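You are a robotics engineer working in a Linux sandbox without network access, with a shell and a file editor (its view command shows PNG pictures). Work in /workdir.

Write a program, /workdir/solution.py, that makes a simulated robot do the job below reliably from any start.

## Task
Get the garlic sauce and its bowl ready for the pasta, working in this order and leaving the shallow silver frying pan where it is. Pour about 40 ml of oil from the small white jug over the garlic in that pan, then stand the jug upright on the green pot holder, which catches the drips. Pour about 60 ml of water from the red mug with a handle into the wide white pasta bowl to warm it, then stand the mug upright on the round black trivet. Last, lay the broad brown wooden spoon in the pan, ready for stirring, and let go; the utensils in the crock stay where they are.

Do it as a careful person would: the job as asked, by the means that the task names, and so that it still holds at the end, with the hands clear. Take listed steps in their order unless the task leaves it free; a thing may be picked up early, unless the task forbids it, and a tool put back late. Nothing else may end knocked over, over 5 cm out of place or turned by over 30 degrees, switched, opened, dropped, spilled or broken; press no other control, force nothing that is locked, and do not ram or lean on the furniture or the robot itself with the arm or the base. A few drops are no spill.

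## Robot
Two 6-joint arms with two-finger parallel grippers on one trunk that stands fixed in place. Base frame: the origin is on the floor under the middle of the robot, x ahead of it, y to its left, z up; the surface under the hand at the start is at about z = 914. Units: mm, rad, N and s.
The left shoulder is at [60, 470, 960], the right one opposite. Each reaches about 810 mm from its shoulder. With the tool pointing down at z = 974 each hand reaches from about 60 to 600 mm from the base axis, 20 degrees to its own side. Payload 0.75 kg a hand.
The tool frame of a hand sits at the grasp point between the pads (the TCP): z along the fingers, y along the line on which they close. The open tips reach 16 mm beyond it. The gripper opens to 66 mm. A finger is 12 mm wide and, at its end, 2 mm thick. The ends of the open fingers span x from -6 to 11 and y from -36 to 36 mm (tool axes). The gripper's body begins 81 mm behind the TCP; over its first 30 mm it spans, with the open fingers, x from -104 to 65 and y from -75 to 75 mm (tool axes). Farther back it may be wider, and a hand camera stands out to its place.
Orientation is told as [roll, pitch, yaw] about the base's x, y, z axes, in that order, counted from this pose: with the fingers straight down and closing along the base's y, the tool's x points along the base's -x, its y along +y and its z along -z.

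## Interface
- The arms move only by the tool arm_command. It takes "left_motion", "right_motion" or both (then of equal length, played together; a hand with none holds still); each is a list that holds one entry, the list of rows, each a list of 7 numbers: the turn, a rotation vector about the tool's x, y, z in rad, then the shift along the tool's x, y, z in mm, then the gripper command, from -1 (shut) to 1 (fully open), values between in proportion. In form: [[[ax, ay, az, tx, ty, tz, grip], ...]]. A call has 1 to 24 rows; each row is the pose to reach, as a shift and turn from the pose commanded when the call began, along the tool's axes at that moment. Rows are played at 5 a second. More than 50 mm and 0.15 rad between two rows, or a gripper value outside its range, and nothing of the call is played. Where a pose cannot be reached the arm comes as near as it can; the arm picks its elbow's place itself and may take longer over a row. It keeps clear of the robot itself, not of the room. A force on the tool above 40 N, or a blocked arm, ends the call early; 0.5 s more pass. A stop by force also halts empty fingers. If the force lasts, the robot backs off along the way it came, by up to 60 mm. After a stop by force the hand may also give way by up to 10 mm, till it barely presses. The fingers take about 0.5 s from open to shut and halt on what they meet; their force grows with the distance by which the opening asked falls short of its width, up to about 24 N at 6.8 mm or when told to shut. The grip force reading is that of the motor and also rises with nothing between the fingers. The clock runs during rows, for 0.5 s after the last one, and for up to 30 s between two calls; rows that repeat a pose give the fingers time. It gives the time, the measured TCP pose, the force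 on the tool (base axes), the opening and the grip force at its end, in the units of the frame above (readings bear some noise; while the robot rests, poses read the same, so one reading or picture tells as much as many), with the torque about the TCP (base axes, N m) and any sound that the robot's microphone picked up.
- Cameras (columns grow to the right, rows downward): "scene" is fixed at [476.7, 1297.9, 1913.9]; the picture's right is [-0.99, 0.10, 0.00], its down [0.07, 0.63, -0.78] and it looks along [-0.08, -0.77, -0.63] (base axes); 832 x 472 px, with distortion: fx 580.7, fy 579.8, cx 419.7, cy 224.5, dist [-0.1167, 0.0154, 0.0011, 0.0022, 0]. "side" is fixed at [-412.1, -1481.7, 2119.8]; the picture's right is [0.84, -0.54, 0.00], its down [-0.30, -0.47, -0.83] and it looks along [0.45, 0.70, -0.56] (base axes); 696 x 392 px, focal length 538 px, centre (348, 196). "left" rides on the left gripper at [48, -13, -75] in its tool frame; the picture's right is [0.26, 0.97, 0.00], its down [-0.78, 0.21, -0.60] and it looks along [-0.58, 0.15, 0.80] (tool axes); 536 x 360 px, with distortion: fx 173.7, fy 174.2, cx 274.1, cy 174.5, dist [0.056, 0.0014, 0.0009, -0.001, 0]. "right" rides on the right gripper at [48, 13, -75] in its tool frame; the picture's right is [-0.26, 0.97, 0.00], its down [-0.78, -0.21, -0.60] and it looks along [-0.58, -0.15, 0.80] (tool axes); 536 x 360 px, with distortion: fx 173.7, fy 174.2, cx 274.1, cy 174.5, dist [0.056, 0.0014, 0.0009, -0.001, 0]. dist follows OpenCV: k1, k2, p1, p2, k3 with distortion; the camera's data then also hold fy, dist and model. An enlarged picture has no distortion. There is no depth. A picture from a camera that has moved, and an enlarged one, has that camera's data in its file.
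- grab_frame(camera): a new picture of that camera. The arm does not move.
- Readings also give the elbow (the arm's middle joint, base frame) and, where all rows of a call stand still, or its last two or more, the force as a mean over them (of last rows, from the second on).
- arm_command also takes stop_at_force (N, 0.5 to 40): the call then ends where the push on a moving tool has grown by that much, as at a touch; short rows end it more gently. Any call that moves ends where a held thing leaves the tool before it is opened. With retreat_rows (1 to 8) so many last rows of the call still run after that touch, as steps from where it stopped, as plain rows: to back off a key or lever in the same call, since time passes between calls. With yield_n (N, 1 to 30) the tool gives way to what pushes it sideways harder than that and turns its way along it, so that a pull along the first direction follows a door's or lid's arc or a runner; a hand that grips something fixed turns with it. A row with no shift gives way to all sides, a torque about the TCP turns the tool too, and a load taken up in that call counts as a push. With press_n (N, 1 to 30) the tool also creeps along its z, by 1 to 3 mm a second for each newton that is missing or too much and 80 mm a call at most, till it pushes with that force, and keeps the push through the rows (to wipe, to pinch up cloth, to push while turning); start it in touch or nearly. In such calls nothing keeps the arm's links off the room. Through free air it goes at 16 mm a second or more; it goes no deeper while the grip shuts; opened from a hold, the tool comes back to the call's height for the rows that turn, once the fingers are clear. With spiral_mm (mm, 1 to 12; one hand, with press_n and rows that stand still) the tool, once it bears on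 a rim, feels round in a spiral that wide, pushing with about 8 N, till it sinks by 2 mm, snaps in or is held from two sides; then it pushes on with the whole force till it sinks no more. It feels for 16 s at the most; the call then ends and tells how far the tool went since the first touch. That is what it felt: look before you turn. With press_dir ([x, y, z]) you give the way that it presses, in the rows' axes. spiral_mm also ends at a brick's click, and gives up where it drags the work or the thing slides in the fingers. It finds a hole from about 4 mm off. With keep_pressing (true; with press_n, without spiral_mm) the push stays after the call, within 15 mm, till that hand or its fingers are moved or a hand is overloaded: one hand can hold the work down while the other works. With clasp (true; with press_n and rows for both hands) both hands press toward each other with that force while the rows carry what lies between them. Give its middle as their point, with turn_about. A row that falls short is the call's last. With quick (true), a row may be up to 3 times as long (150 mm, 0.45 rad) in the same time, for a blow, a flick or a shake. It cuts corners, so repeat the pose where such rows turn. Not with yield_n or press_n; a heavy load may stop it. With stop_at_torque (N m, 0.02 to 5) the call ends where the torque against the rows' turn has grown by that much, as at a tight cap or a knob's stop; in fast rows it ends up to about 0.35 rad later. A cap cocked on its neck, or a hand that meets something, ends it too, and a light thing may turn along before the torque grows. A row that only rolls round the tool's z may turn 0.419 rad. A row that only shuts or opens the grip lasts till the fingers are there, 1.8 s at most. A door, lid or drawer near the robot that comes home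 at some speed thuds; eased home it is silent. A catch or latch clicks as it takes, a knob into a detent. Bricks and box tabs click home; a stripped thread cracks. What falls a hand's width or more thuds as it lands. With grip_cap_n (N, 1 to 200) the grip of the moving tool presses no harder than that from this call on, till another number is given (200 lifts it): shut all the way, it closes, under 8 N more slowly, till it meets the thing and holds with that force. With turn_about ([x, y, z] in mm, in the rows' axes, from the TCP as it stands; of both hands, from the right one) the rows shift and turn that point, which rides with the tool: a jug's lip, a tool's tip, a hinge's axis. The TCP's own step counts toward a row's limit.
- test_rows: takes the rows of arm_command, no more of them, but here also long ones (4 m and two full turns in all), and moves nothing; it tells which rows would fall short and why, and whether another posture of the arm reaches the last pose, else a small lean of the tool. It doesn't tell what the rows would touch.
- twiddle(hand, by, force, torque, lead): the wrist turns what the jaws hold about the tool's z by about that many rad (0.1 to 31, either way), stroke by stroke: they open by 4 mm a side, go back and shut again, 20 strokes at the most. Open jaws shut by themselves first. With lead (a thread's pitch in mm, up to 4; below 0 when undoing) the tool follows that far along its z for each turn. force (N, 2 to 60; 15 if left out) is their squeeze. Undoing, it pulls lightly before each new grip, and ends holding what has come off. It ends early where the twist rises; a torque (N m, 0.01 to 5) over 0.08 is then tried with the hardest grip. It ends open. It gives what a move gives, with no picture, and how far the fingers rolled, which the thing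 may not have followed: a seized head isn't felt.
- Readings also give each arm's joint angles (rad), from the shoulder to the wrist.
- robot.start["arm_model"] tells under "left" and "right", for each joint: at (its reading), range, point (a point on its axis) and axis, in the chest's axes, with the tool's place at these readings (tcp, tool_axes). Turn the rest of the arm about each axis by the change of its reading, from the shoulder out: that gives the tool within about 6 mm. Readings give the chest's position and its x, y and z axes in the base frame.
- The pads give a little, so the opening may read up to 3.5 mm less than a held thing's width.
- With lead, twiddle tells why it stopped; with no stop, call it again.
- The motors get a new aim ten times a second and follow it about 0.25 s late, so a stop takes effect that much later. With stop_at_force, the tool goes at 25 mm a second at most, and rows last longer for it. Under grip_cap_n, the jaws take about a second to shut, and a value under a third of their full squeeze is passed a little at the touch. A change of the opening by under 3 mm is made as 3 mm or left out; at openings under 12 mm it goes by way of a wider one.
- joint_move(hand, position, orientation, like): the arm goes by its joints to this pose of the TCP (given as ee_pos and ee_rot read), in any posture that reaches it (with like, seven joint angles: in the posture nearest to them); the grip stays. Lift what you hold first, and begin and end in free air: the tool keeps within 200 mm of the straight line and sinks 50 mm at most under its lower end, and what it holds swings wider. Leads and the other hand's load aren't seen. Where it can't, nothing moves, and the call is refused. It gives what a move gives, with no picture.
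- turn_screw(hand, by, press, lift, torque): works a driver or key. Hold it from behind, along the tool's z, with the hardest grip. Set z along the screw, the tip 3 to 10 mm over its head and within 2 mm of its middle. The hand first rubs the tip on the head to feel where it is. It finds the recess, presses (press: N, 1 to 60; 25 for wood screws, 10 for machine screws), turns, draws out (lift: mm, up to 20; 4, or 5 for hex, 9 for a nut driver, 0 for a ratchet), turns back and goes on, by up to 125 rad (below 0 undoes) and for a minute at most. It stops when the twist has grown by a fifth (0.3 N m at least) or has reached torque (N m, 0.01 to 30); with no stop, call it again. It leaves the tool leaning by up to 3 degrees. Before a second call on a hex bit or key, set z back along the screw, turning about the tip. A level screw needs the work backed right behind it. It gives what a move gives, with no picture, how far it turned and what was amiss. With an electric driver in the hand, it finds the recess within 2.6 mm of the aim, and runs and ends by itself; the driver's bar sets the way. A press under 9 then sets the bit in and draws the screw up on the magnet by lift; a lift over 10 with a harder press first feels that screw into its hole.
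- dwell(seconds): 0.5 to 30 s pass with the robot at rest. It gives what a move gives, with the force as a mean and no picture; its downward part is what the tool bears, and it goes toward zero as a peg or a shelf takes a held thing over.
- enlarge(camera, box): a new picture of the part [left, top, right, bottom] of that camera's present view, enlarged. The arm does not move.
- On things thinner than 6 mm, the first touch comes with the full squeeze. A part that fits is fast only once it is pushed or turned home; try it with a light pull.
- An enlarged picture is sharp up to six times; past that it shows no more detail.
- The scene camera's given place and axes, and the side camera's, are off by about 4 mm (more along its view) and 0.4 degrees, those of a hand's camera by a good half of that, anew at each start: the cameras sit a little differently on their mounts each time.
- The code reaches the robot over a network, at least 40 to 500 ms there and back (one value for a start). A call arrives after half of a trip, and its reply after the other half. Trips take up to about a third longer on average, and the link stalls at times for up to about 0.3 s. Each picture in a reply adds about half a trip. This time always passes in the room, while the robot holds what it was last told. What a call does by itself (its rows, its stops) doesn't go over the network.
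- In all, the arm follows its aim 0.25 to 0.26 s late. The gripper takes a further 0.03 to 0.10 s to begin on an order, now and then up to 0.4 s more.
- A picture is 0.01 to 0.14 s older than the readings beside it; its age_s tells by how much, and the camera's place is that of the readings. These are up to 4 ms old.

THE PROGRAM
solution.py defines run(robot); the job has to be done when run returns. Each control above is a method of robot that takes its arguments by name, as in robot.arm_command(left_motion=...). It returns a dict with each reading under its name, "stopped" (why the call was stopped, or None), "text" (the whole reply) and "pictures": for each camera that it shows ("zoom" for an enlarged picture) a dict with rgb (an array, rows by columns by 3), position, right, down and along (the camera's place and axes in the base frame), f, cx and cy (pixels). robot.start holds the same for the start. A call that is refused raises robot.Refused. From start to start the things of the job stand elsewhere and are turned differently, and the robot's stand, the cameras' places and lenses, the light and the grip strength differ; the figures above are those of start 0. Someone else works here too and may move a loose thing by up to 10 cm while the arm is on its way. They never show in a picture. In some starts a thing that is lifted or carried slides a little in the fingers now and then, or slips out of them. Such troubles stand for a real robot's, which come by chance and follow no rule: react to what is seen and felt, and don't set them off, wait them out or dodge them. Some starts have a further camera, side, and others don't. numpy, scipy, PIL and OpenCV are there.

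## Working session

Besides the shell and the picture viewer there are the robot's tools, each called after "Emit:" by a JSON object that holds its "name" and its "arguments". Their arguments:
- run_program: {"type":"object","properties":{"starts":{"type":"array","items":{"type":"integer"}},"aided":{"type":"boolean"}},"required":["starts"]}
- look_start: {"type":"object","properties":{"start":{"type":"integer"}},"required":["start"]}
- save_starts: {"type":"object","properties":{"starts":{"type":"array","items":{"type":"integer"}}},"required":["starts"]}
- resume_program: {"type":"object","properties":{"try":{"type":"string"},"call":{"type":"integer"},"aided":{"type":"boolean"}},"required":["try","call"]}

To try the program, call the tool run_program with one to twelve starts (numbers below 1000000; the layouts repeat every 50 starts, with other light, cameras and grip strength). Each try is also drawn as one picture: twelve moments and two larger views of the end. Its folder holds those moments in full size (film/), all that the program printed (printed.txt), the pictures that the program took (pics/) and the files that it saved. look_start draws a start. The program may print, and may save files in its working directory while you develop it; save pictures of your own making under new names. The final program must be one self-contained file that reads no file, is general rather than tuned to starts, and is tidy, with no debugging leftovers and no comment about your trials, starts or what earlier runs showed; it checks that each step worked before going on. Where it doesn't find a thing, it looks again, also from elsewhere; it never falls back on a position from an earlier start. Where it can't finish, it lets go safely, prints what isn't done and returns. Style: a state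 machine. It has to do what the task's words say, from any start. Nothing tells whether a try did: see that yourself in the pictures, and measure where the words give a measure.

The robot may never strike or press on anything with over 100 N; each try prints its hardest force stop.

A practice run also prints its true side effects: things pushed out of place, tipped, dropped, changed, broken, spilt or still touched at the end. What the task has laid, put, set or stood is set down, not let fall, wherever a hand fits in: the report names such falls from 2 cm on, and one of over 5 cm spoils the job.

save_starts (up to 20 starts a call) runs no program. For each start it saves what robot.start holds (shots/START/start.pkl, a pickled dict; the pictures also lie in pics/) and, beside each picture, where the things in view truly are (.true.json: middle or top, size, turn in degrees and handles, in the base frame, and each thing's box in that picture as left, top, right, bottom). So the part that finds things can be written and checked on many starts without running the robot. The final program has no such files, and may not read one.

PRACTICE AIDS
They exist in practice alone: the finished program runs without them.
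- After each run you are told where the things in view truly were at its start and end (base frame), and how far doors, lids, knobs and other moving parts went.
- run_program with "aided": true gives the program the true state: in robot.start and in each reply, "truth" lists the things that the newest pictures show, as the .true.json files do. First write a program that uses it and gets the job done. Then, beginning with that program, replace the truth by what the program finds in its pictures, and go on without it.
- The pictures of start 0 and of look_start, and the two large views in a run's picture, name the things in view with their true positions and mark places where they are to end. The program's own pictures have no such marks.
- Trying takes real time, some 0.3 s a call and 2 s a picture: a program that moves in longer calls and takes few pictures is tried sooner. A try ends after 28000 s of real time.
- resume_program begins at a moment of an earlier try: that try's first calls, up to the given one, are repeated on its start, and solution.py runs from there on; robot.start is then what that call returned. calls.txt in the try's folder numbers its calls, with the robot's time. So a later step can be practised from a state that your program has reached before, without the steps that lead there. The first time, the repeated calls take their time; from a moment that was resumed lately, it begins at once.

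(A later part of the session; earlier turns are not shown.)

```bash
cd /workdir; cat src/e_arm.py src/g_kitchen.py
```

```text
# ---------------------------------------------------------------- arms

class Link:
    """The robot and its newest readings."""

    def __init__(self, robot):
        self.robot, self.readings = robot, robot.start

    def move(self, control, **arguments):
        self.readings = getattr(self.robot, control)(**arguments)
        return self.readings.get("stopped") or ("fell short" if "hand out of reach" in self.readings["text"] else None)

    def picture(self, camera, box=None):
        reply = self.robot.grab_frame(camera=camera) if box is None else self.robot.enlarge(camera=camera, box=box)
        return Picture(reply["pictures"][camera if box is None else "zoom"])


def box_around(picture, points, margin):
    pixels = picture.project(points)
    corners = np.clip([pixels.min(0) - margin, pixels.max(0) + margin], [[0, 0], [20, 20]], [picture.size - 20, picture.size])
    return corners.astype(int).ravel().tolist()


Load = namedtuple("Load", "thing in_tool firm")


class Arm:
    """One arm, commanded in true poses. The joints read wrong by constant offsets, which it learns from pictures."""
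    ERROR_SPREAD = np.r_[[0.05] * 6, [0.008] * 3, [3.0] * 3, [4.0] * 3]    # joints, tool turn, tool shift, base shift

    def __init__(self, link, side):
        self.link, self.side, self.grip, self.load = link, side, 1.0, None
        self.errors, self.sightings, self.line_views = np.zeros(15), [], []
        self.view = Picture(link.readings["pictures"][side])
        self.command = self.read_pose
        self.mount = inv(self.read_pose) @ self.view.pose
        self.pinches = cache(lambda thing: rim_pinches(thing, self.mount[:3, 3]) if isinstance(thing, Vessel) else edge_pinches(thing))

    @property
    def read_pose(self):
        angles, position = (self.link.readings[f"{self.side}_ee_{key}"] for key in ("rot", "pos"))
        return pose(Rotation.from_euler("xyz", angles).as_matrix() @ DOWN, position)

    @property
    def joints(self):
        coarse = np.delete(np.array(self.link.readings[f"{self.side}_joint angles"], float), 2)
        fine = inverse_kinematics(self.side, self.read_pose, np.zeros(6))[0]
        return fine if abs(fine - coarse).max() < 0.03 else coarse

    @property
    def gap(self):
        return self.link.readings[f"{self.side}_finger_gap"]

    @property
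    def tool(self):
        return self.tool_at(self.joints)

    @property
    def carried(self):
        """The pose of what the hand holds."""
        return self.tool @ self.load.in_tool

    def tool_at(self, joints, errors=None):
        errors = self.errors if errors is None else errors
        tool = forward_kinematics(self.side, joints + errors[..., :6])[0] @ pose(rot(errors[..., 6:9]), errors[..., 9:12])
        return shifted(tool, errors[..., 12:])

    def joints_for(self, tools):
        ideal = shifted(tools, -self.errors[12:]) @ inv(pose(rot(self.errors[6:9]), self.errors[9:12]))
        return inverse_kinematics(self.side, ideal, self.errors[:6])

    def load_clouds(self):
        return [apply(self.carried, 1.2 * (self.load.thing.skin - self.load.thing.middle) + self.load.thing.middle)] if self.load else []

    def clouds(self):
        """Clouds of points whose hulls cover the arm and what it holds."""
        ball = unit(np.array([corner for corner in product((-1, 0, 1), repeat=3) if any(corner)]))
        (shoulder, elbow, wrist), tool = forward_kinematics(self.side, self.joints)[1], self.tool
        links = [np.vstack([shoulder + 90 * ball, elbow + 70 * ball]), np.vstack([elbow + 60 * ball, wrist + 50 * ball])]
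        return links + [apply(tool, centre) + (radius + 11) * ball for *centre, radius in HAND_BALLS] + self.load_clouds()

    # learning the errors

    def sight(self, picture, seen, known, doubt):
        """Learn from a frame that lies at `known` and showed at `seen` in this picture."""
        self.sightings.append((self.joints, self.mount @ inv(picture.pose) @ seen, known, np.asarray(doubt, float)))
        self.fit_errors()

    def sight_lines(self, picture):
        lines, lengths = straight_lines(picture)
        self.line_views.append((self.joints, lines, line_spread(lengths)))

    def sight_fingertips(self, pictures):
        """Correct the camera's place on the hand. The brightest of several pictures shows the dark fingers alone."""
        merged = Picture(self.link.robot.start["pictures"][self.side])
        merged.rgb, merged.pose = np.max([picture.rgb for picture in pictures], axis=0), self.mount
        fit = fit_shape(merged, Fingertips, np.eye(4), 2.5 * np.eye(6)[3:])
        note("fingertips", fit.support, fit.pose[:3, 3], (inv(fit.pose) @ self.mount)[:3, 3])
        if fit.support > 0.35:
            self.mount = inv(fit.pose) @ self.mount

    def search_errors(self):
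        """Find the offsets that make the room's edges run along its three directions in all views."""
        random = np.random.default_rng(0)
        trials = random.normal(size=(4000, 15)) * self.ERROR_SPREAD
        for blur in (0.04, 0.025, 0.015, 0.01, 0.005):
            score = -1.5 * ((trials / self.ERROR_SPREAD) ** 2).sum(1)
            for joints, lines, spread in self.line_views:
                misses = line_errors(lines, (self.tool_at(joints, trials) @ self.mount)[:, :3, :3])
                score += (np.exp(-0.5 * misses ** 2 / (spread ** 2 + blur ** 2)) / np.sqrt(spread / 0.02)).sum(1)
            best = trials[np.argsort(-score)[:30]]
            trials = np.vstack([best, np.repeat(best, 30, 0) + random.normal(size=(900, 15)) * self.ERROR_SPREAD * blur * 10])
        self.errors = np.r_[best[0, :9], np.zeros(6)]
        self.fit_errors()

    def fit_errors(self):
        def residuals(scaled):
            errors = scaled * self.ERROR_SPREAD
            parts = [scaled]
            for joints, lines, spread in self.line_views:
                tool = self.tool_at(joints, errors)
                misses = line_errors(lines, (tool @ self.mount)[:3, :3]) / spread
                parts += [0.4 * misses / np.sqrt(1 + misses ** 2 / 2), (tool - self.tool_at(joints, 0 * errors))[:3, 3] / 20]
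            for joints, in_tool, known, doubt in self.sightings:
                misses = difference(self.tool_at(joints, errors) @ in_tool, known) / doubt
                parts.append(misses / np.sqrt(1 + (misses ** 2).sum() / 25))
            return np.concatenate(parts)

        self.errors = least_squares(residuals, self.errors / self.ERROR_SPREAD, max_nfev=25).x * self.ERROR_SPREAD

    # pictures

    def picture(self, points=None):
        """A picture from the hand at its true pose; with points, an enlarged one around them."""
        tool, gap = self.tool, self.gap
        self.view.pose = tool @ self.mount
        picture = self.link.picture(self.side, None if points is None else box_around(self.view, points, 14))
        picture.pose = self.view.pose
        picture.hidden = lambda p: behind_fingers(apply(inv(tool), p), self.mount[:3, 3], gap)
        return picture

    def overview(self):
        """A picture from the hand for finding things beyond the fingers and their load."""
        picture = self.picture()
        fingers = [[(x, side * (self.gap / 2 + y), z) for z, width, *faces in FINGER for x in (-width, width) for y in faces]
                   for side in (1, -1)]
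        picture.cover([apply(self.tool, finger) for finger in fingers] + self.load_clouds())
        picture.closer = self.picture
        return picture

    # motion

    def swing(self, joints, halvings=3):
        """Go by the joints to a posture, through free air. A long or refused swing is made in halves."""
        start, stopped = self.joints, "the way is too long"
        if abs(joints - start)[0] < 1.3 or not halvings:
            goal = forward_kinematics(self.side, joints)[0]
            angles = Rotation.from_matrix(goal[:3, :3] @ DOWN).as_euler("xyz")
            try:
                stopped = self.link.move("joint_move", hand=self.side, position=goal[:3, 3].tolist(),
                                         orientation=angles.tolist(), like=np.insert(joints, 2, 0).tolist())
                self.command, halvings = self.read_pose if stopped else goal, 0
            except self.link.robot.Refused as refusal:
                stopped = str(refusal)
        if halvings:
            self.swing((start + joints) / 2, halvings - 1)
            self.swing(joints, halvings - 1)
        elif stopped:
            raise Trouble(f"the {self.side} arm did not get through: {stopped}")

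    def play(self, commands):
        """Play commanded poses as rows, to their end."""
        rows, last = [], self.command
        for command in commands:
            rows += list(between(last, command, 48, 0.145))
            last = command
        for first in range(0, len(rows), 24):
            steps = inv(self.command) @ np.array(rows[first:first + 24])
            motion = np.column_stack([rotvec(steps[:, :3, :3]), steps[:, :3, 3], np.full(len(steps), self.grip)])
            stopped = self.link.move("arm_command", **{f"{self.side}_motion": [motion.tolist()]})
            self.command = self.read_pose if stopped else self.command @ steps[-1]
            if stopped:
                raise Trouble(f"the {self.side} arm {stopped}")

    def friction(self, joints):
        """How far the aim has to lead each joint to move it one way and the other: most where it lifts the arm."""
        length, loaded = lever(self.side, joints), isinstance(self.load and self.load.thing, Vessel)
        weight = np.array([0, length / 900, 0.2, 0, 0, 0]) * loaded
        raising = 1.0 if loaded and length > LONGEST_LEVER + 10 else 0.55 + 0.0054 * length
        return (np.radians([-0.2, -raising, -0.85, -0.2, -0.35, -0.15] - weight),
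                np.radians([0.2, 0.1, 0.15, 0.2, 0.25, 0.15] - weight))

    def follow(self, tools, extra=0.0):
        """Lead the tool through true poses, one a row."""
        path, slack = self.joints_for(np.asarray(tools))
        steps = np.diff(np.vstack([self.joints, path]), axis=0)
        if slack.min() < -0.06 or abs(steps).max() > 1.0:
            raise Trouble(f"the way is out of the {self.side} arm's reach")
        lead, aims = wrap(inverse_kinematics(self.side, self.command, np.zeros(6))[0] - self.joints), []
        for joints, step in zip(path, steps):
            lead = np.clip(lead + 8 * step, *self.friction(joints))
            aims.append(np.clip(joints + lead + extra, JOINT_MIN, JOINT_MAX))
        self.play(forward_kinematics(self.side, np.array(aims))[0])

    def bear(self, tools, rad):
        """Lead the tool through true poses, but higher where the arm is stretched, by steps of so many rad.

        Shoulder and elbow then never turn against each other there, which would read as a force and stop the arm.
        """
        tools, way = np.concatenate([self.tool[None], tools]), []
        path = self.joints_for(tools)[0]
        for stretched, rows in groupby(range(len(path)), lambda row: path[row, 2] < 1.0):
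            rows = list(rows)
            part = tools[rows]
            if stretched and len(rows) > 1:
                corner = path[rows, 1:3].min(0) - 0.02
                up, down = (np.linspace(end, corner, int(max(end - corner) / rad) + 2) for end in path[[rows[0], rows[-1]], 1:3])
                rows, pairs = rows[:1] * len(up) + rows + rows[-1:] * len(down), np.vstack([up, [corner] * len(rows), down[::-1]])
                postures = np.array([path[rows], np.column_stack([path[rows, 0], pairs, path[rows, 3:]])]) + self.errors[:6]
                higher = shifted(tools[rows], np.diff(forward_kinematics(self.side, postures)[1][..., 2, :], axis=0)[0])
                joints, slack = self.joints_for(higher)
                part = higher if slack.min() > 0.02 and abs(joints - path[rows]).max() < 1 else part
            way += list(part)
        self.follow(way[1:])

    def go(self, tools, mm=25, rad=0.1):
        """Straight moves through true poses."""
        way = [self.tool]
        for tool in np.reshape(tools, (-1, 4, 4)):
            way += list(between(way[-1], tool, mm, rad))
        self.follow(way[1:])

    def settle(self, tool, mm=2.0, rad=0.012):
        """Make up for what the soft joints still miss, until the tool rests at the pose."""
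        extra = np.zeros(6)
        for _ in range(3):
            miss = difference(self.tool, tool)
            if norm(miss[3:]) < mm and norm(miss[:3]) < rad:
                break
            extra = extra + np.clip(0.6 * (self.joints_for(tool)[0] - self.joints), -0.01, 0.01)
            self.follow([tool] * 2, extra)

    def set_grip(self, opening, rows=3):
        self.grip = float(np.clip(opening / 33 - 1, -1, 1))
        self.play([self.command] * rows)


# ---------------------------------------------------------------- the kitchen

class Kitchen:
    """Where the things are, and the fixed cameras that find them."""

    def __init__(self, link, arms):
        self.link, self.arms = link, arms
        self.cameras = [name for name in ("scene", "side") if name in link.robot.start["pictures"]]
        self.places, self.turns, self.stove = {}, {}, None

    def blocks(self, *left_out):
        things = [block for shape, place in self.places.items() if shape not in left_out
                  for block in blocks_of(shape, place, SPOON in left_out)]
        return np.array(FIXED + things + ([] if self.stove is None else blocks_at(BACKGROUND, self.stove)))

    def on_surface(self, spots):
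        """The spots, each at the height of the robot's plate, of the counter or of the mat that lies there."""
        spots = spots * [1, 1, 0] + np.where(spots[:, :1] < 200, PLATE, COUNTER) * Z
        for mat in (HOLDER, TRIVET):
            if mat in self.places:
                spots[apart(pose(position=spots), self.places[mat]) < mat.reach, 2] = COUNTER + mat.floor
        return spots

    def goals(self, thing, dish, side):
        """The poses in which the thing may be left on or in the dish.

        A vessel may stand a little off the middle: nearer to the arm, or out of the way of a hand that has to reach far.
        """
        place = self.places[dish]
        if isinstance(thing, Utensil):
            return lying(thing, dish, place, np.array(self.blocks(thing, dish).tolist() + blocks_at(PAN_HANDLE, place)))
        steps = polar(np.array([0, 18, 35, 35, 35]), bearing(homeward(side, place[:3, 3])) + np.array([0, 0, 0, 1.3, -1.3]))
        frames, costs = standing(thing, apply(place, dish.floor * Z) + steps, norm(steps, axis=1) / 15, self.blocks(thing))
        for later in (self.places[shape][:3, 3] for shape in (MUG, TRIVET) if thing is JUG):
            lane = np.r_[later[:2], (later + 220 * homeward(side, later))[:2], 0, 0, 2000]
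            crowding = ramp(load_clearance(thing, frames, lane[None]), 60, -20) ** 2
            costs = costs + 20 * crowding * ramp(norm((later - SHOULDER[side])[:2]), 680, 720)
        return Stands(frames, costs)

    def rests(self, thing):
        """The poses on the robot's plate, where both arms reach a vessel."""
        return standing(thing, np.array([(95, 0, PLATE)]), [0], self.blocks(thing)) if isinstance(thing, Vessel) else NOWHERE

    def picture(self, camera, box=None):
        """A picture from a fixed camera, set straight, with the arms and their loads masked out."""
        picture = self.link.picture(camera, box)
        clouds = [cloud for arm in self.arms.values() for cloud in arm.clouds()]
        if camera not in self.turns:
            picture.cover(clouds)
            self.turns[camera] = fixed_camera_turn(picture)
        picture.pose = nudged(picture.pose, np.r_[self.turns[camera], 0, 0, 0])
        picture.cover(clouds)
        picture.closer = lambda points: self.picture(camera, box_around(picture, points, 4))
        return picture

    def views(self):
        return [self.picture(camera) for camera in self.cameras]

    @staticmethod
    def rate(shape, views, seed, reach):
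        """How well each view shows the shape near the seed, and its pose there."""
        spots = grid_around(seed[:3, 3], reach, 2.5)
        scores, places = map(np.array, zip(*(best_place(view, shape.plain, spots, counter_colour(view)) for view in views)))
        return scores, pose(places[scores.argmax(), :3, :3], np.average(places[:, :3, 3], 0, scores ** 2 + 1e-9))

    def candidates(self, shape, views, spots):
        """Places where the shape may stand, the likeliest first: the score of each view, and the pose."""
        seeds = [item for view in views for item in likely_places(view, shape.plain, spots, counter_colour(view))]
        found = []
        for _, seed in sorted(seeds, key=lambda item: -item[0])[:8]:
            if all(apart(seed, place) > 35 for _, place in found):
                found.append(self.rate(shape, views, seed, 25))
        return sorted(found, key=lambda item: -item[0].sum())

    def find_dish(self, dish, views, spots):
        scores, place = (self.candidates(dish, views, spots) or [(np.zeros(1), None)])[0]
        note("dish", dish.name, scores, place is not None and place[:3, 3])
        return place if scores.max() > 0.1 else None

    def find_vessel(self, vessel, views, spots):
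        for _, guess in self.candidates(vessel, views, self.on_surface(spots))[:5]:
            fits = [recognise(view.closer(apply(guess, vessel.hull)), vessel, guess, 0.005, 12)
                    for view in views if view.shows(apply(guess, vessel.middle))]
            fit = max(fits, key=lambda fit: fit.support, default=Fit(guess, 0.0))
            note("examine", vessel.name, guess[:3, 3], fit.support, fit.pose[:3, 3], np.degrees(bearing(fit.pose[:3, 0])))
            if fit.support > vessel.least_support:
                return upright(fit.pose, self.on_surface(fit.pose[None, :3, 3])[0, 2])
        return None

    @staticmethod
    def find_utensil(utensil, views, spots):
        """Only the hand's camera, the first view, shows it well enough."""
        view = views[0]
        colours = utensil.looks(*np.moveaxis(view.colour - counter_colour(view), -1, 0))
        for guess in likely_lies(view, colours, utensil, spots + 25 * Z):
            picture = view.closer(apply(guess, utensil.grown(40)))
            variants = product((0, np.pi), (0, -0.4, 0.4), (0, -30, 30))
            fit = fit_utensil(picture, utensil, [guess @ pose(spin(X, face + roll), slide * X) for face, roll, slide in variants], 10)
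            note("examine", utensil.name, guess[:3, 3], fit.support, blade_match(view, colours, utensil, fit.pose), fit.pose[:3, 3], fit.pose[:3, 2], picture=picture, shape=utensil, frame=fit.pose)
            if fit.support > utensil.least_support and blade_match(view, colours, utensil, fit.pose) > 0.3:
                return fit.pose
        return None

    def find(self, shape, views, spots):
        """Note where the shape is, if it shows on or near one of the spots."""
        finder = {Vessel: self.find_vessel, Utensil: self.find_utensil}.get(type(shape), self.find_dish)
        place = finder(shape, views, spots)
        if place is not None:
            self.places[shape] = place
            if shape is PAN and self.stove is None:
                self.stove = place
        return place is not None

    def has_moved(self, shape, views):
        """Whether the thing shows clearly better somewhere near than where it was; if so, note its new place."""
        old = self.places[shape]
        spots, there = grid_around(old[:3, 3], 120, 6), self.rate(shape, views, old, 12.5)[0].sum()
        for scores, place in self.candidates(shape, views, spots)[:1]:
            note("moved?", shape.name, there, scores, (place - old)[:2, 3])
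            if apart(place, old) > 18 and scores.sum() > 1.3 * there + 0.05:
                return self.find(shape, views, spots) and apart(self.places[shape], old) > 18
        return False
```

```bash
cd /workdir; cat src/h_cook.py src/i_program.py
```

```text
# ---------------------------------------------------------------- skills

# Postures, as joint angles: out of the way, five views that set all joints differently, and views over the worktop.
PARK = np.array([-1.5, -0.6, 1.7, 0, 1.7, 0])
VIEWS = np.array([[0.1, -0.45, 1.55, 0, 1.4, 0], [0.75, -0.3, 1.35, 0.6, 1.75, 1.3], [0.65, -0.3, 1.35, -0.6, 1.75, -1.5],
                  [0.5, -0.45, 1.6, 0.1, 1.1, 2.9], [0.9, -0.25, 1.45, -0.3, 1.0, -2.6]])
LOOKOUTS = np.array([[waist, -0.1, 1.25, 0, bend, 0] for bend in (1.5, 1.95) for waist in (0.1, 0.65, -0.45, 1.05)])
POUR_TILTS = (1.02, 1.47)
LIFT = 45


class Cook:
    """What the robot can do. Each skill raises Trouble if it does not work out."""

    def __init__(self, robot):
        self.link = Link(robot)
        self.arms = {side: Arm(self.link, side) for side in SHOULDER}
        self.kitchen = Kitchen(self.link, self.arms)
        self.places = self.kitchen.places
        self.tipped = None    # the pour along whose path the held vessel is tilted, and how it lay in the hand at first

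    # with empty hands

    def calibrate(self, arm):
        arm.line_views.clear()
        pictures = []
        for joints in VIEWS:
            arm.swing(joints)
            pictures.append(arm.picture())
            arm.sight_lines(pictures[-1])
        arm.sight_fingertips(pictures)
        arm.search_errors()
        arm.swing(PARK)

    def travel(self, arm, joints):
        """Swing to a posture, by way of high ones if the direct way is not free."""
        def high(posture):
            return np.r_[posture[0], -0.45, 1.45, posture[3], min(posture[4], 1.7), posture[5]]

        start, blocks = arm.joints, self.kitchen.blocks()
        if abs(joints - start).max() < 0.06:
            return
        for way in ([joints], [high(joints), joints], [high(start), joints], [high(start), high(joints), joints]):
            postures = np.concatenate([np.linspace(a, b, 30) for a, b in zip([start] + way, way)])
            free = arm_clearance(arm.side, postures, arm.tool_at(postures), blocks)
            if (free > np.minimum(35, np.where(np.arange(len(free)) < len(free) / 2, free[0], free[-1]) - 3)).all():
                break
        for posture in way:
            arm.swing(posture)

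    def back_off(self, arm):
        """Let go of whatever is between the fingers, and draw them out from among the things."""
        arm.load, self.tipped = None, None
        if arm.grip == -1 and arm.gap > 2:
            arm.set_grip(max(arm.gap + 10, Vessel.opening), 5)
        for height in (70, 45):
            if arm.tool[2, 3] < COUNTER + 160 and arm.joints_for(hover(arm.tool, height))[1] > 0:
                return arm.go(hover(arm.tool, height), mm=8)

    def search(self, shape, side):
        """Look for a thing from one lookout after the other, with the hand's camera and the fixed ones."""
        arm = self.arms[side]
        for joints in LOOKOUTS:
            self.travel(arm, joints)
            if arm.grip < 1:
                arm.set_grip(66)
            views = [arm.overview()] + ([] if isinstance(shape, Utensil) else self.kitchen.views())
            if self.kitchen.find(shape, views, worktop(side)):
                return
        raise Trouble(f"the {shape.name} was not found")

    def look_at(self, arm, thing, doubt):
        """Measure a resting thing with the hand's camera; its pose as seen from this hand."""
        place, tool = self.places[thing], arm.tool
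        picture = arm.picture(apply(place, thing.hull))
        if isinstance(thing, Utensil):
            fit = fit_utensil(picture, thing, [place, place @ pose(spin(X, np.pi))][:1 + (doubt > 8)], doubt)
        elif doubt > 8:
            fit = recognise(picture, thing, place, 0.03, doubt)
        else:
            fit = fit_shape(picture, thing, place, np.diag([0.012, 0.012, 0.05, doubt, doubt, 0.7 * doubt]))
        note("look", thing.name, "support %.2f" % fit.support, "shift", difference(place, fit.pose) * [57, 57, 57, 1, 1, 1], picture=picture, shape=thing, frame=fit.pose)
        if fit.support < thing.least_support:
            del self.places[thing]
            raise Trouble(f"the {thing.name} is not where it was")
        if isinstance(thing, Vessel):
            arm.sight(picture, fit.pose, upright(fit.pose, place[2, 3]), [0.02, 0.02, 1, 50, 50, 3])
        seen = arm.tool @ inv(tool) @ fit.pose
        self.places[thing] = upright(seen, place[2, 3]) if isinstance(thing, Vessel) else seen
        return seen

    def approach(self, leg):
        planner, tool = leg.planner, self.places[leg.planner.thing] @ leg.grasp
        heights = [h for h in (130, 105, 80) if planner.margin(np.array([[hover(tool, h), hover(tool)]]))[0] > 0] + [55]
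        self.travel(planner.arm, planner.arm.joints_for(hover(tool, heights[0] + 8))[0])
        self.look_at(planner.arm, planner.thing, 12)

    def take(self, leg):
        """Steer the fingers to the grasp by sight, and shut them."""
        arm, thing = leg.planner.arm, leg.planner.thing
        seen = self.places[thing]
        arm.set_grip(thing.opening)
        for height in (50, 0) if isinstance(thing, Vessel) else (50, 22, 0):
            for _ in range(4):
                aim = hover(seen @ leg.grasp, height)
                arm.go(aim, mm=12)
                may_touch = isinstance(thing, Utensil) and not height    # the tips may stand on what it lies on
                arm.settle(hover(aim, max((arm.tool - aim)[2, 3], 0) * may_touch))
                seen = self.look_at(arm, thing, 4)
                miss = difference(np.eye(4), inv(arm.tool) @ hover(seen @ leg.grasp, height))
                note("miss", miss * [57, 57, 57, 1, 1, 1], self.link.readings[arm.side + "_contact_force"])
                distance = norm(miss[3:] * [1, 1, 0.5])
                if distance < 2.5 + height / 30 and norm(miss[:3]) < 0.035:
                    break
        if distance > 6:
            raise Trouble(f"the fingers did not get round the {thing.name}")
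        arm.set_grip(0, 5)
        note("gap", arm.gap)
        arm.load = Load(thing, inv(arm.tool) @ seen, False)
        if not thing.gaps[0] < arm.gap < thing.gaps[1] or not self.feel(arm):
            arm.load = None
            del self.places[thing]
            raise Trouble(f"the fingers missed the {thing.name}")

    # with a load

    @staticmethod
    def holds(arm):
        return arm.load is not None and arm.gap > 1.5

    @staticmethod
    def on_edge(arm):
        """Whether a utensil has rolled so that the pads hold its faces. It is safe there, but the camera can't measure it."""
        return isinstance(arm.load.thing, Utensil) and arm.gap < 14

    def feel(self, arm):
        """Measure how the held thing lies in the fingers; whether the picture shows a firm hold."""
        thing, frame, tool = arm.load.thing, arm.carried, arm.tool
        if not self.holds(arm):
            raise Trouble(f"the {thing.name} slipped out of the fingers")
        if self.on_edge(arm):
            along = unit(arm.load.in_tool[:3, 0] * [1, 0, 1])
            rolled = np.column_stack([along, np.cross(Y, along), Y])
            arm.load = Load(thing, pose(rolled, -rolled @ thing.hold[:3, 3]), True)
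            return True
        picture = arm.picture()
        fit = fit_in_hand(picture, thing, frame, tool)
        note("in hand", "support %.2f" % fit.support, difference(np.eye(4), inv(frame) @ fit.pose)[:3] * 57, "tip", apply(inv(fit.pose) @ tool, 7 * Z), "tilt %.1f gap %.1f" % (np.degrees(tilt_of(fit.pose)), arm.gap), picture=picture, shape=thing, frame=fit.pose)
        shown = fit.support > 0.26
        in_tool = inv(tool) @ fit.pose if shown else arm.load.in_tool
        by_the_brim = isinstance(thing, Vessel) and apply(inv(in_tool), 16 * Z)[2] > thing.height - 9
        arm.load = Load(thing, in_tool, shown and not by_the_brim)
        return arm.load.firm

    @staticmethod
    def is_awkward(arm):
        """Whether the fresh hold is unfit for carrying: at the end of the arm's reach, or with a fingertip barely on the edge."""
        thing, grasp = arm.load.thing, inv(arm.load.in_tool)
        if isinstance(thing, Vessel):
            return lever(arm.side, arm.joints) > LONGEST_LEVER or np.pi - tilt_of(grasp) > 0.8
        depths = apply(grasp, [(3, side * arm.gap / 2, 16) for side in (1, -1)])[:, 2] * np.sign(grasp[2, 2])
        note("depths", depths)
        return depths.min() < 5 < np.ptp(depths) and not Cook.on_edge(arm)

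    def draw_out(self, planner):
        """Draw the pinched thing into the open and toward the shoulder, and let go of it there."""
        arm, thing, in_tool, start = planner.arm, planner.thing, planner.arm.load.in_tool, planner.arm.tool
        place, arm.load = self.places.pop(thing), None
        steps = planner.slide(start, place, self.kitchen.stove[0, 3] - FRONT_EDGE)
        note("slide", steps[-1])
        arm.follow(shifted(start, np.vstack([np.linspace(0, steps[0], 4), steps])))
        if isinstance(thing, Vessel):
            self.places[thing] = upright(arm.tool @ in_tool, COUNTER)
        self.back_off(arm)

    def lift(self, planner):
        """Lift the thing gently, square to it and toward the shoulder if the arm is stretched, and see how it hangs."""
        arm, pulls = planner.arm, np.array([0, 15, 30, 50])
        up = arm.carried[:3, 2] * np.sign(arm.carried[2, 2]) if abs(arm.carried[2, 2]) > 0.8 else -arm.tool[:3, 2]
        ends = shifted(arm.tool, LIFT * up + np.outer(pulls, homeward(arm.side, arm.tool[:3, 3])))[:, None]
        margins = planner.margin(ends, ends @ arm.load.in_tool if isinstance(planner.thing, Vessel) else None)
        arm.bear(between(arm.tool, ends[np.argmax(np.minimum(margins, 0.3) - pulls / 1000), 0], 5, 0.1), 0.008)
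        self.feel(arm)

    def carry(self, planner, end, short):
        """Carry the held thing toward a pose, and stop so many mm short of it."""
        arm = planner.arm
        for care in np.arange(2, planner.care - 0.6, -0.5):
            frames = Planner(arm, planner.thing, planner.blocks, care).route(inv(arm.load.in_tool), arm.carried, end)
            if frames is not None:
                far = np.flatnonzero(norm((frames - end)[:, :3, 3], axis=1) >= short)
                arm.bear(frames[:far.max(initial=0) + 1] @ inv(arm.load.in_tool), 0.025)
                return self.feel(arm)
        raise Trouble(f"no way was found for the {planner.thing.name}")

    def tip(self, arm, pour, tilt, speed=0.07):
        """Tilt the held vessel along the pour's path, let it come to rest, and see how it hangs."""
        if not arm.load.firm:
            raise Trouble(f"the {arm.load.thing.name} has slid in the fingers")
        self.tipped = self.tipped or (pour, arm.load.in_tool)
        arm.follow(tilting(arm.load.thing, pour, arm.tool, arm.load.in_tool, tilt, speed))
        self.feel(arm)

    def tip_back(self, arm):
        """Bring the tilted vessel level. If it has slid so that this is out of reach, the hand goes back as it came."""
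        pour, as_it_came = self.tipped
        ways = [tilting(arm.load.thing, pour, arm.tool, in_tool, 0.0, 0.07) for in_tool in (arm.load.in_tool, as_it_came)]
        arm.go(max(ways, key=lambda way: min(arm.joints_for(way)[1].min(), 0)), 48, 0.1)
        self.tipped = None
        self.feel(arm)

    def steady(self, planner):
        """Bring the held thing level and clear of what is under it."""
        arm = planner.arm
        self.feel(arm)
        if self.tipped and tilt_of(arm.carried) > 0.25:
            self.tip_back(arm)
        elif arm.load.firm and arm.carried[2, 3] < COUNTER + (40 if isinstance(arm.load.thing, Vessel) else 75):
            self.lift(planner)
        self.tipped = None

    def gauge(self, arm, pour, expected, doubt):
        """Read the held vessel's filling at the tilts that bring the liquid's edge to each of its marks."""
        vessel, volume, scores = arm.load.thing, expected, []
        inside = vessel.inner_wall(np.array([[30], [vessel.height]]), around(12)).reshape(-1, 3)
        for mark in vessel.marks:
            self.tip(arm, pour, vessel.tilt_for(pour.lip, volume, mark))
            picture = arm.picture(apply(arm.carried, inside))
            scores.append(filling_scores(picture, vessel, arm.carried) * arm.load.firm)
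            readings = read_filling(scores, expected, doubt)
            volume = np.nanmedian(np.r_[readings, volume])
            note("gauge", mark, tilt_of(arm.carried), VOLUMES[scores[-1].argmax()], scores[-1].max(), picture=picture, shape=vessel, frame=arm.carried)
        return readings

    def pour_down_to(self, arm, pour, capacity):
        """Ease the vessel to the tilt at which it has this capacity, as far as the range allows; the capacity reached."""
        vessel, in_tool, tilts = arm.load.thing, arm.load.in_tool, np.linspace(*POUR_TILTS, 40)
        tilt = np.interp(-capacity, [-vessel.capacity(pour.lip, tilt) for tilt in tilts], tilts)
        self.tip(arm, pour, tilt - 0.04, 0.025)
        lag = np.clip(tilt - 0.04 - tilt_of(arm.tool @ in_tool), 0, 0.03)
        self.tip(arm, pour, tilt + lag, 0.025)
        self.link.move("dwell", seconds=3)
        note("PEAK", np.degrees(tilt), np.degrees(tilt_of(arm.carried)), np.degrees(lag))
        return vessel.capacity(pour.lip, np.clip(tilt_of(arm.carried), tilt - 0.04, tilt + 0.04))

    def lower(self, arm, frame, deepest=25):
        """Lower the held thing until it rests, which should be in this pose. The soft arm then lags behind its aim."""
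        tool = frame @ inv(arm.load.in_tool)
        arm.bear(between(arm.tool, shifted(tool, 10 * Z), 5, 0.1), 0.008)
        for depth in np.arange(-7, deepest, 3):
            before = arm.tool[2, 3]
            arm.follow([shifted(tool, -depth * Z)] * 2)
            height = arm.tool[2, 3] - tool[2, 3]
            note("lower", depth, (arm.tool - tool)[:3, 3], self.link.readings[arm.side + "_contact_force"])
            if height + depth > 3.5 + max(height, 0) / 2 and before - arm.tool[2, 3] < 1.5:
                return arm.follow([arm.tool] * 2)
        raise Trouble(f"nothing was felt under the {arm.load.thing.name}")

    def set_down(self, arm, frame):
        vessel = arm.load.thing
        self.lower(arm, frame)
        self.feel(arm)
        if tilt_of(arm.carried) > 0.15:
            raise Trouble(f"the {vessel.name} does not stand level")
        self.places[vessel] = upright(arm.carried, frame[2, 3])
        self.back_off(arm)

    def lay_down(self, arm, frame):
        """Lay the held utensil down: by feel if it is on edge, else by sight. It may roll flat as it touches."""
        utensil, tool = arm.load.thing, frame @ inv(arm.load.in_tool)
        if self.on_edge(arm):
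            self.lower(arm, shifted(frame, 15 * Z), 50)
        else:
            arm.go(shifted(tool, 8 * Z), mm=5)
            with suppress(Trouble):
                arm.go([shifted(tool, -2 * Z)] * 3, mm=3)
        note("laid", (arm.tool - tool)[:3, 3], arm.gap)
        flat = frame @ pose(spin(X, -np.arctan2(frame[2, 1], frame[2, 2])))
        self.places[utensil] = shifted(flat, -28 * abs(frame[2, 1]) * Z)
        self.back_off(arm)


# ---------------------------------------------------------------- the state machine

class State(Enum):
    CALIBRATE = auto()
    SURVEY = auto()
    PLAN = auto()
    APPROACH = auto()
    TAKE = auto()
    CARRY = auto()
    GAUGE = auto()
    POUR = auto()
    PLACE = auto()
    RECOVER = auto()
    GIVE_UP = auto()
    END = auto()


@dataclass
class Dose:
    """A pour, and what is known of it so far. All but `amount` are volumes as the gauge reads them."""
    liquid: str
    target: Dish
    amount: float
    scale: float                # ml for each unit of the gauge
    usual: float                # the filling to expect
    clings: float               # what stays in the vessel beyond its capacity
    full: np.ndarray = None     # the readings before the first round
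    capacity: float = None      # that which the last round went down to, if it ran to its end
    poured: float = 0.0
    rounds: int = 0
    checked: bool = True        # whether the gauge was read after the last round

    @property
    def missing(self):
        return self.amount / self.scale - self.poured

    @property
    def left(self):
        return self.usual if self.full is None else self.full.mean() - self.poured

    @property
    def done(self):
        return self.checked and (self.missing < 0.07 * self.amount or self.rounds > 4)

    def begin_round(self):
        """The capacity to go down to. Each round aims a little short, since too much can't be taken back."""
        self.capacity, self.checked, self.rounds = None, False, self.rounds + 1
        return self.left - 0.8 * self.missing - self.clings

    def end_round(self, capacity):
        self.capacity, self.poured = capacity, max(self.poured, self.full.mean() - capacity - self.clings)

    def read(self, readings):
        """Take in what the gauge shows. The reckoning from the tilt counts as one more reading."""
        seen, self.checked = np.isfinite(readings), True
        if self.full is None:
            self.full = np.where(seen, readings, np.median(readings[seen]) if seen.any() else self.usual)
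        elif self.capacity is not None:
            differences = (self.full - readings)[seen]
            self.poured = np.median([*differences[abs(differences - self.poured) < 22], self.poured])
            self.clings = self.left - self.capacity
        elif seen.any() and self.rounds:
            self.poured = max(self.poured, np.median((self.full - readings)[seen]))


@dataclass
class Job:
    """What is to be done with one thing, and the arm on its side."""
    thing: object
    side: str
    goal: Dish
    dose: Dose = None
    placed: bool = False    # whether the thing was set down gently after it was last taken

    @property
    def pours(self):
        return self.dose is not None and not self.dose.done


class Program:
    PATIENCE = 10    # troubles and changes of plan, for each job
    TIME = 1100      # seconds, after which nothing is tried again

    def __init__(self, robot):
        self.cook = Cook(robot)
        self.arms, self.kitchen, self.places = self.cook.arms, self.cook.kitchen, self.cook.places
        self.jobs = [Job(JUG, "left", HOLDER, Dose("oil", PAN, 40, scale=0.92, usual=88, clings=4)),
                     Job(MUG, "left", TRIVET, Dose("water", BOWL, 60, scale=0.96, usual=112, clings=12)),
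                     Job(SPOON, "right", PAN)]
        self.job, self.leg, self.calibrated, self.setbacks = self.jobs[0], None, set(), Counter()

    def run(self):
        state = State.CALIBRATE
        while state is not State.END:
            note("STATE", state.name, self.job.thing.name)
            try:
                state = getattr(self, state.name.lower())()
            except (Trouble, self.cook.link.robot.Refused) as trouble:
                print(f"{state.name}: {trouble}")
                state = self.again(State.RECOVER)
        for job in self.jobs:
            if job.dose and job.dose.missing > 0.2 * job.dose.amount:
                print(f"Not done: about {job.dose.missing:.0f} ml of {job.dose.liquid} are missing in the {job.dose.target.name}.")
            if not self.is_on_goal(job):
                print(f"Not done: the {job.thing.name} is not known to rest on the {job.goal.name}.")

    def again(self, state):
        self.setbacks[self.job.thing] += 1
        in_time = self.cook.link.readings["t"] < self.TIME
        return state if self.setbacks[self.job.thing] <= self.PATIENCE and in_time else State.GIVE_UP

    @property
    def arm(self):
        """The arm of the present leg."""
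        return self.leg.planner.arm if self.leg else self.arms[self.job.side]

    def is_on_goal(self, job):
        if job.thing not in self.places or job.goal not in self.places or self.arm.load and self.arm.load.thing is job.thing:
            return False
        place, goal = self.places[job.thing], self.places[job.goal]
        return apart(place, goal) < (55 if isinstance(job.thing, Vessel) else job.goal.reach)

    def is_done(self, job):
        return not job.pours and job.placed and self.is_on_goal(job)

    def has_moved(self, dish):
        return self.kitchen.has_moved(dish, self.kitchen.views() + [self.arm.overview()])

    # the states

    def calibrate(self):
        """Learn each arm's errors while the other is parked."""
        self.arms["right"].swing(PARK)
        for side, arm in self.arms.items():
            if side not in self.calibrated:
                self.cook.calibrate(arm)
                self.calibrated.add(side)
        return State.SURVEY

    def survey(self):
        """With the arms out of the way, see where the things are, and take up the first job that is open."""
        self.park()
        views = self.kitchen.views()
        for shape in (PAN, BOWL, TRIVET, HOLDER, MUG, JUG):
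            side = "right" if shape is PAN else "left"
            if shape in self.places:
                self.kitchen.has_moved(shape, views)
            elif not self.kitchen.find(shape, views, worktop(side)):
                self.cook.search(shape, side)
                self.park()
        open_jobs = [job for job in self.jobs if not self.is_done(job)]
        if not open_jobs:
            return State.END
        self.job, self.leg = open_jobs[0], None
        if self.job.thing not in self.places:
            self.cook.search(self.job.thing, self.job.side)
        return State.SURVEY if self.is_done(self.job) else State.PLAN

    def plan(self):
        """Choose the next leg. A thing that has slid too far in the fingers for the job is put down, to be taken anew."""
        job, load = self.job, self.arm.load
        goals = self.kitchen.goals(job.thing, job.goal, job.side)
        pouring = (job.dose.target, self.places[job.dose.target], POUR_TILTS) if job.pours else None
        leg = self.cheapest_leg(goals, pouring) if not load or load.firm else None
        leg = leg or self.way_out()
        if leg.planner.arm is not self.arm:
            self.park()
        self.leg = leg
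        return State.CARRY if load else State.APPROACH

    def approach(self):
        planned = self.places[self.job.thing]
        self.cook.approach(self.leg)
        change = difference(planned, self.places[self.job.thing])
        as_planned = norm(change[:3]) < (0.15 if isinstance(self.job.thing, Vessel) else 0.05) and norm(change[3:]) < 18
        return State.TAKE if as_planned else self.again(State.PLAN)

    def take(self):
        """Take the thing up. If it can't be carried safely from here, it is only drawn out, to be taken anew."""
        thing, self.job.placed = self.job.thing, False
        self.cook.take(self.leg)
        awkward = self.cook.is_awkward(self.arm) and self.setbacks[thing] < self.PATIENCE / 2
        if self.leg.place is None or awkward and can_slide(thing, self.places[thing]):
            self.cook.draw_out(self.leg.planner)
            return self.again(State.SURVEY)
        self.cook.lift(self.leg.planner)
        return State.PLAN

    def carry(self):
        """Carry the thing to where it pours or is set down, and make sure that its destination is still there."""
        job, leg = self.job, self.leg
        end, short = (tilted(job.thing, leg.pour, 0.0), 0) if leg.pour else (leg.place, LIFT)
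        self.cook.carry(leg.planner, end, short)
        if self.has_moved(job.dose.target if leg.pour else job.goal):
            return self.again(State.PLAN)
        return State.GAUGE if leg.pour else State.PLACE

    def gauge(self):
        dose = self.job.dose
        readings = self.cook.gauge(self.arm, self.leg.pour, dose.left, 30 if dose.capacity is None else 10)
        dose.read(readings)
        note("DOSE", readings, dose.poured, dose.clings)
        if not dose.done:
            return State.POUR
        self.cook.tip_back(self.arm)
        return State.PLAN

    def pour(self):
        dose = self.job.dose
        if self.has_moved(dose.target):
            raise Trouble(f"the {dose.target.name} has been moved")
        dose.end_round(self.cook.pour_down_to(self.arm, self.leg.pour, dose.begin_round()))
        return State.GAUGE

    def place(self):
        (self.cook.set_down if isinstance(self.job.thing, Vessel) else self.cook.lay_down)(self.arm, self.leg.place)
        self.job.placed = True
        self.cook.look_at(self.arm, self.job.thing, 12)
        return State.SURVEY if self.is_done(self.job) else self.again(State.SURVEY)

    def recover(self):
        """Get back to a state from which to plan anew: the thing level in the hand, or the hands empty and clear."""
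        if len(self.calibrated) < len(self.arms):
            return State.CALIBRATE
        if self.cook.holds(self.arm):
            self.cook.steady(self.leg.planner)
            return State.PLAN
        if self.arm.load:
            self.places.pop(self.job.thing, None)
        self.cook.back_off(self.arm)
        return State.SURVEY

    def give_up(self):
        """Put back what is still in the hand, or else set it down where it is, and clear the hands."""
        arm, thing = self.arm, self.job.thing
        for step in (self.put_back, self.put_back, self.put_down, self.put_down):
            with suppress(Trouble):
                if self.cook.holds(arm):
                    step(arm, thing)
        with suppress(Trouble):
            if not self.cook.holds(arm):
                self.cook.back_off(arm)
                self.park()
        return State.END

    # shared steps

    def cheapest_leg(self, goals, pouring):
        """Narrower margins and changes of grasp are for when nothing else will do."""
        thing, load = self.job.thing, self.arm.load
        blocks, rests = self.kitchen.blocks(thing), self.kitchen.rests(thing)
        start, held = (self.arm.carried, inv(load.in_tool)) if load else (self.places[thing], None)
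        arms = sorted(self.arms.values(), key=lambda arm: arm is not self.arm)
        least, best = np.inf, None
        for care, regrasps in ((1, 0), (0.5, 0), (0, 0), (1, 1), (0.5, 1), (0, 1), (-0.5, 0), (-0.5, 1)):
            penalty = (3 if load else 6) * (1 - care)
            if penalty + 7 * regrasps + 4 < least and (len(rests.frames) or not regrasps):
                planners = [Planner(arm, thing, blocks, care) for arm in arms[:1 + regrasps]]
                cost, leg = next_leg(planners, start, goals, rests if regrasps else NOWHERE, pouring, held)
                note("plan", care, regrasps, cost, describe(leg))
                if cost + penalty < least:
                    least, best = cost + penalty, leg
        return best

    def way_out(self):
        """A leg that leaves the held thing where it was taken from, or else on its goal. With empty hands, a mere grasp."""
        job, load, place = self.job, self.arm.load, self.places[self.job.thing]
        goals = self.kitchen.goals(job.thing, job.goal, job.side) if load else NOWHERE
        stands = Stands(np.concatenate([place[None], goals.frames]), np.r_[0, goals.costs + 2])
        leg = (load or can_slide(job.thing, place)) and self.cheapest_leg(stands, None)
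        if not leg:
            raise Trouble(f"no way was found for the {job.thing.name}")
        return leg if load else leg._replace(place=None)

    def put_back(self, arm, thing):
        self.cook.steady(self.leg.planner)
        self.leg = self.way_out()
        self.cook.carry(self.leg.planner, self.leg.place, LIFT)
        self.cook.lower(arm, self.leg.place)
        self.cook.back_off(arm)

    def put_down(self, arm, thing):
        frame = level(thing, arm.carried)
        self.cook.lower(arm, shifted(frame, -15 * Z), frame[2, 3] - PLATE)
        self.cook.back_off(arm)

    def park(self):
        for arm in self.arms.values():
            self.cook.travel(arm, PARK)


def run(robot):
    Program(robot).run()
```

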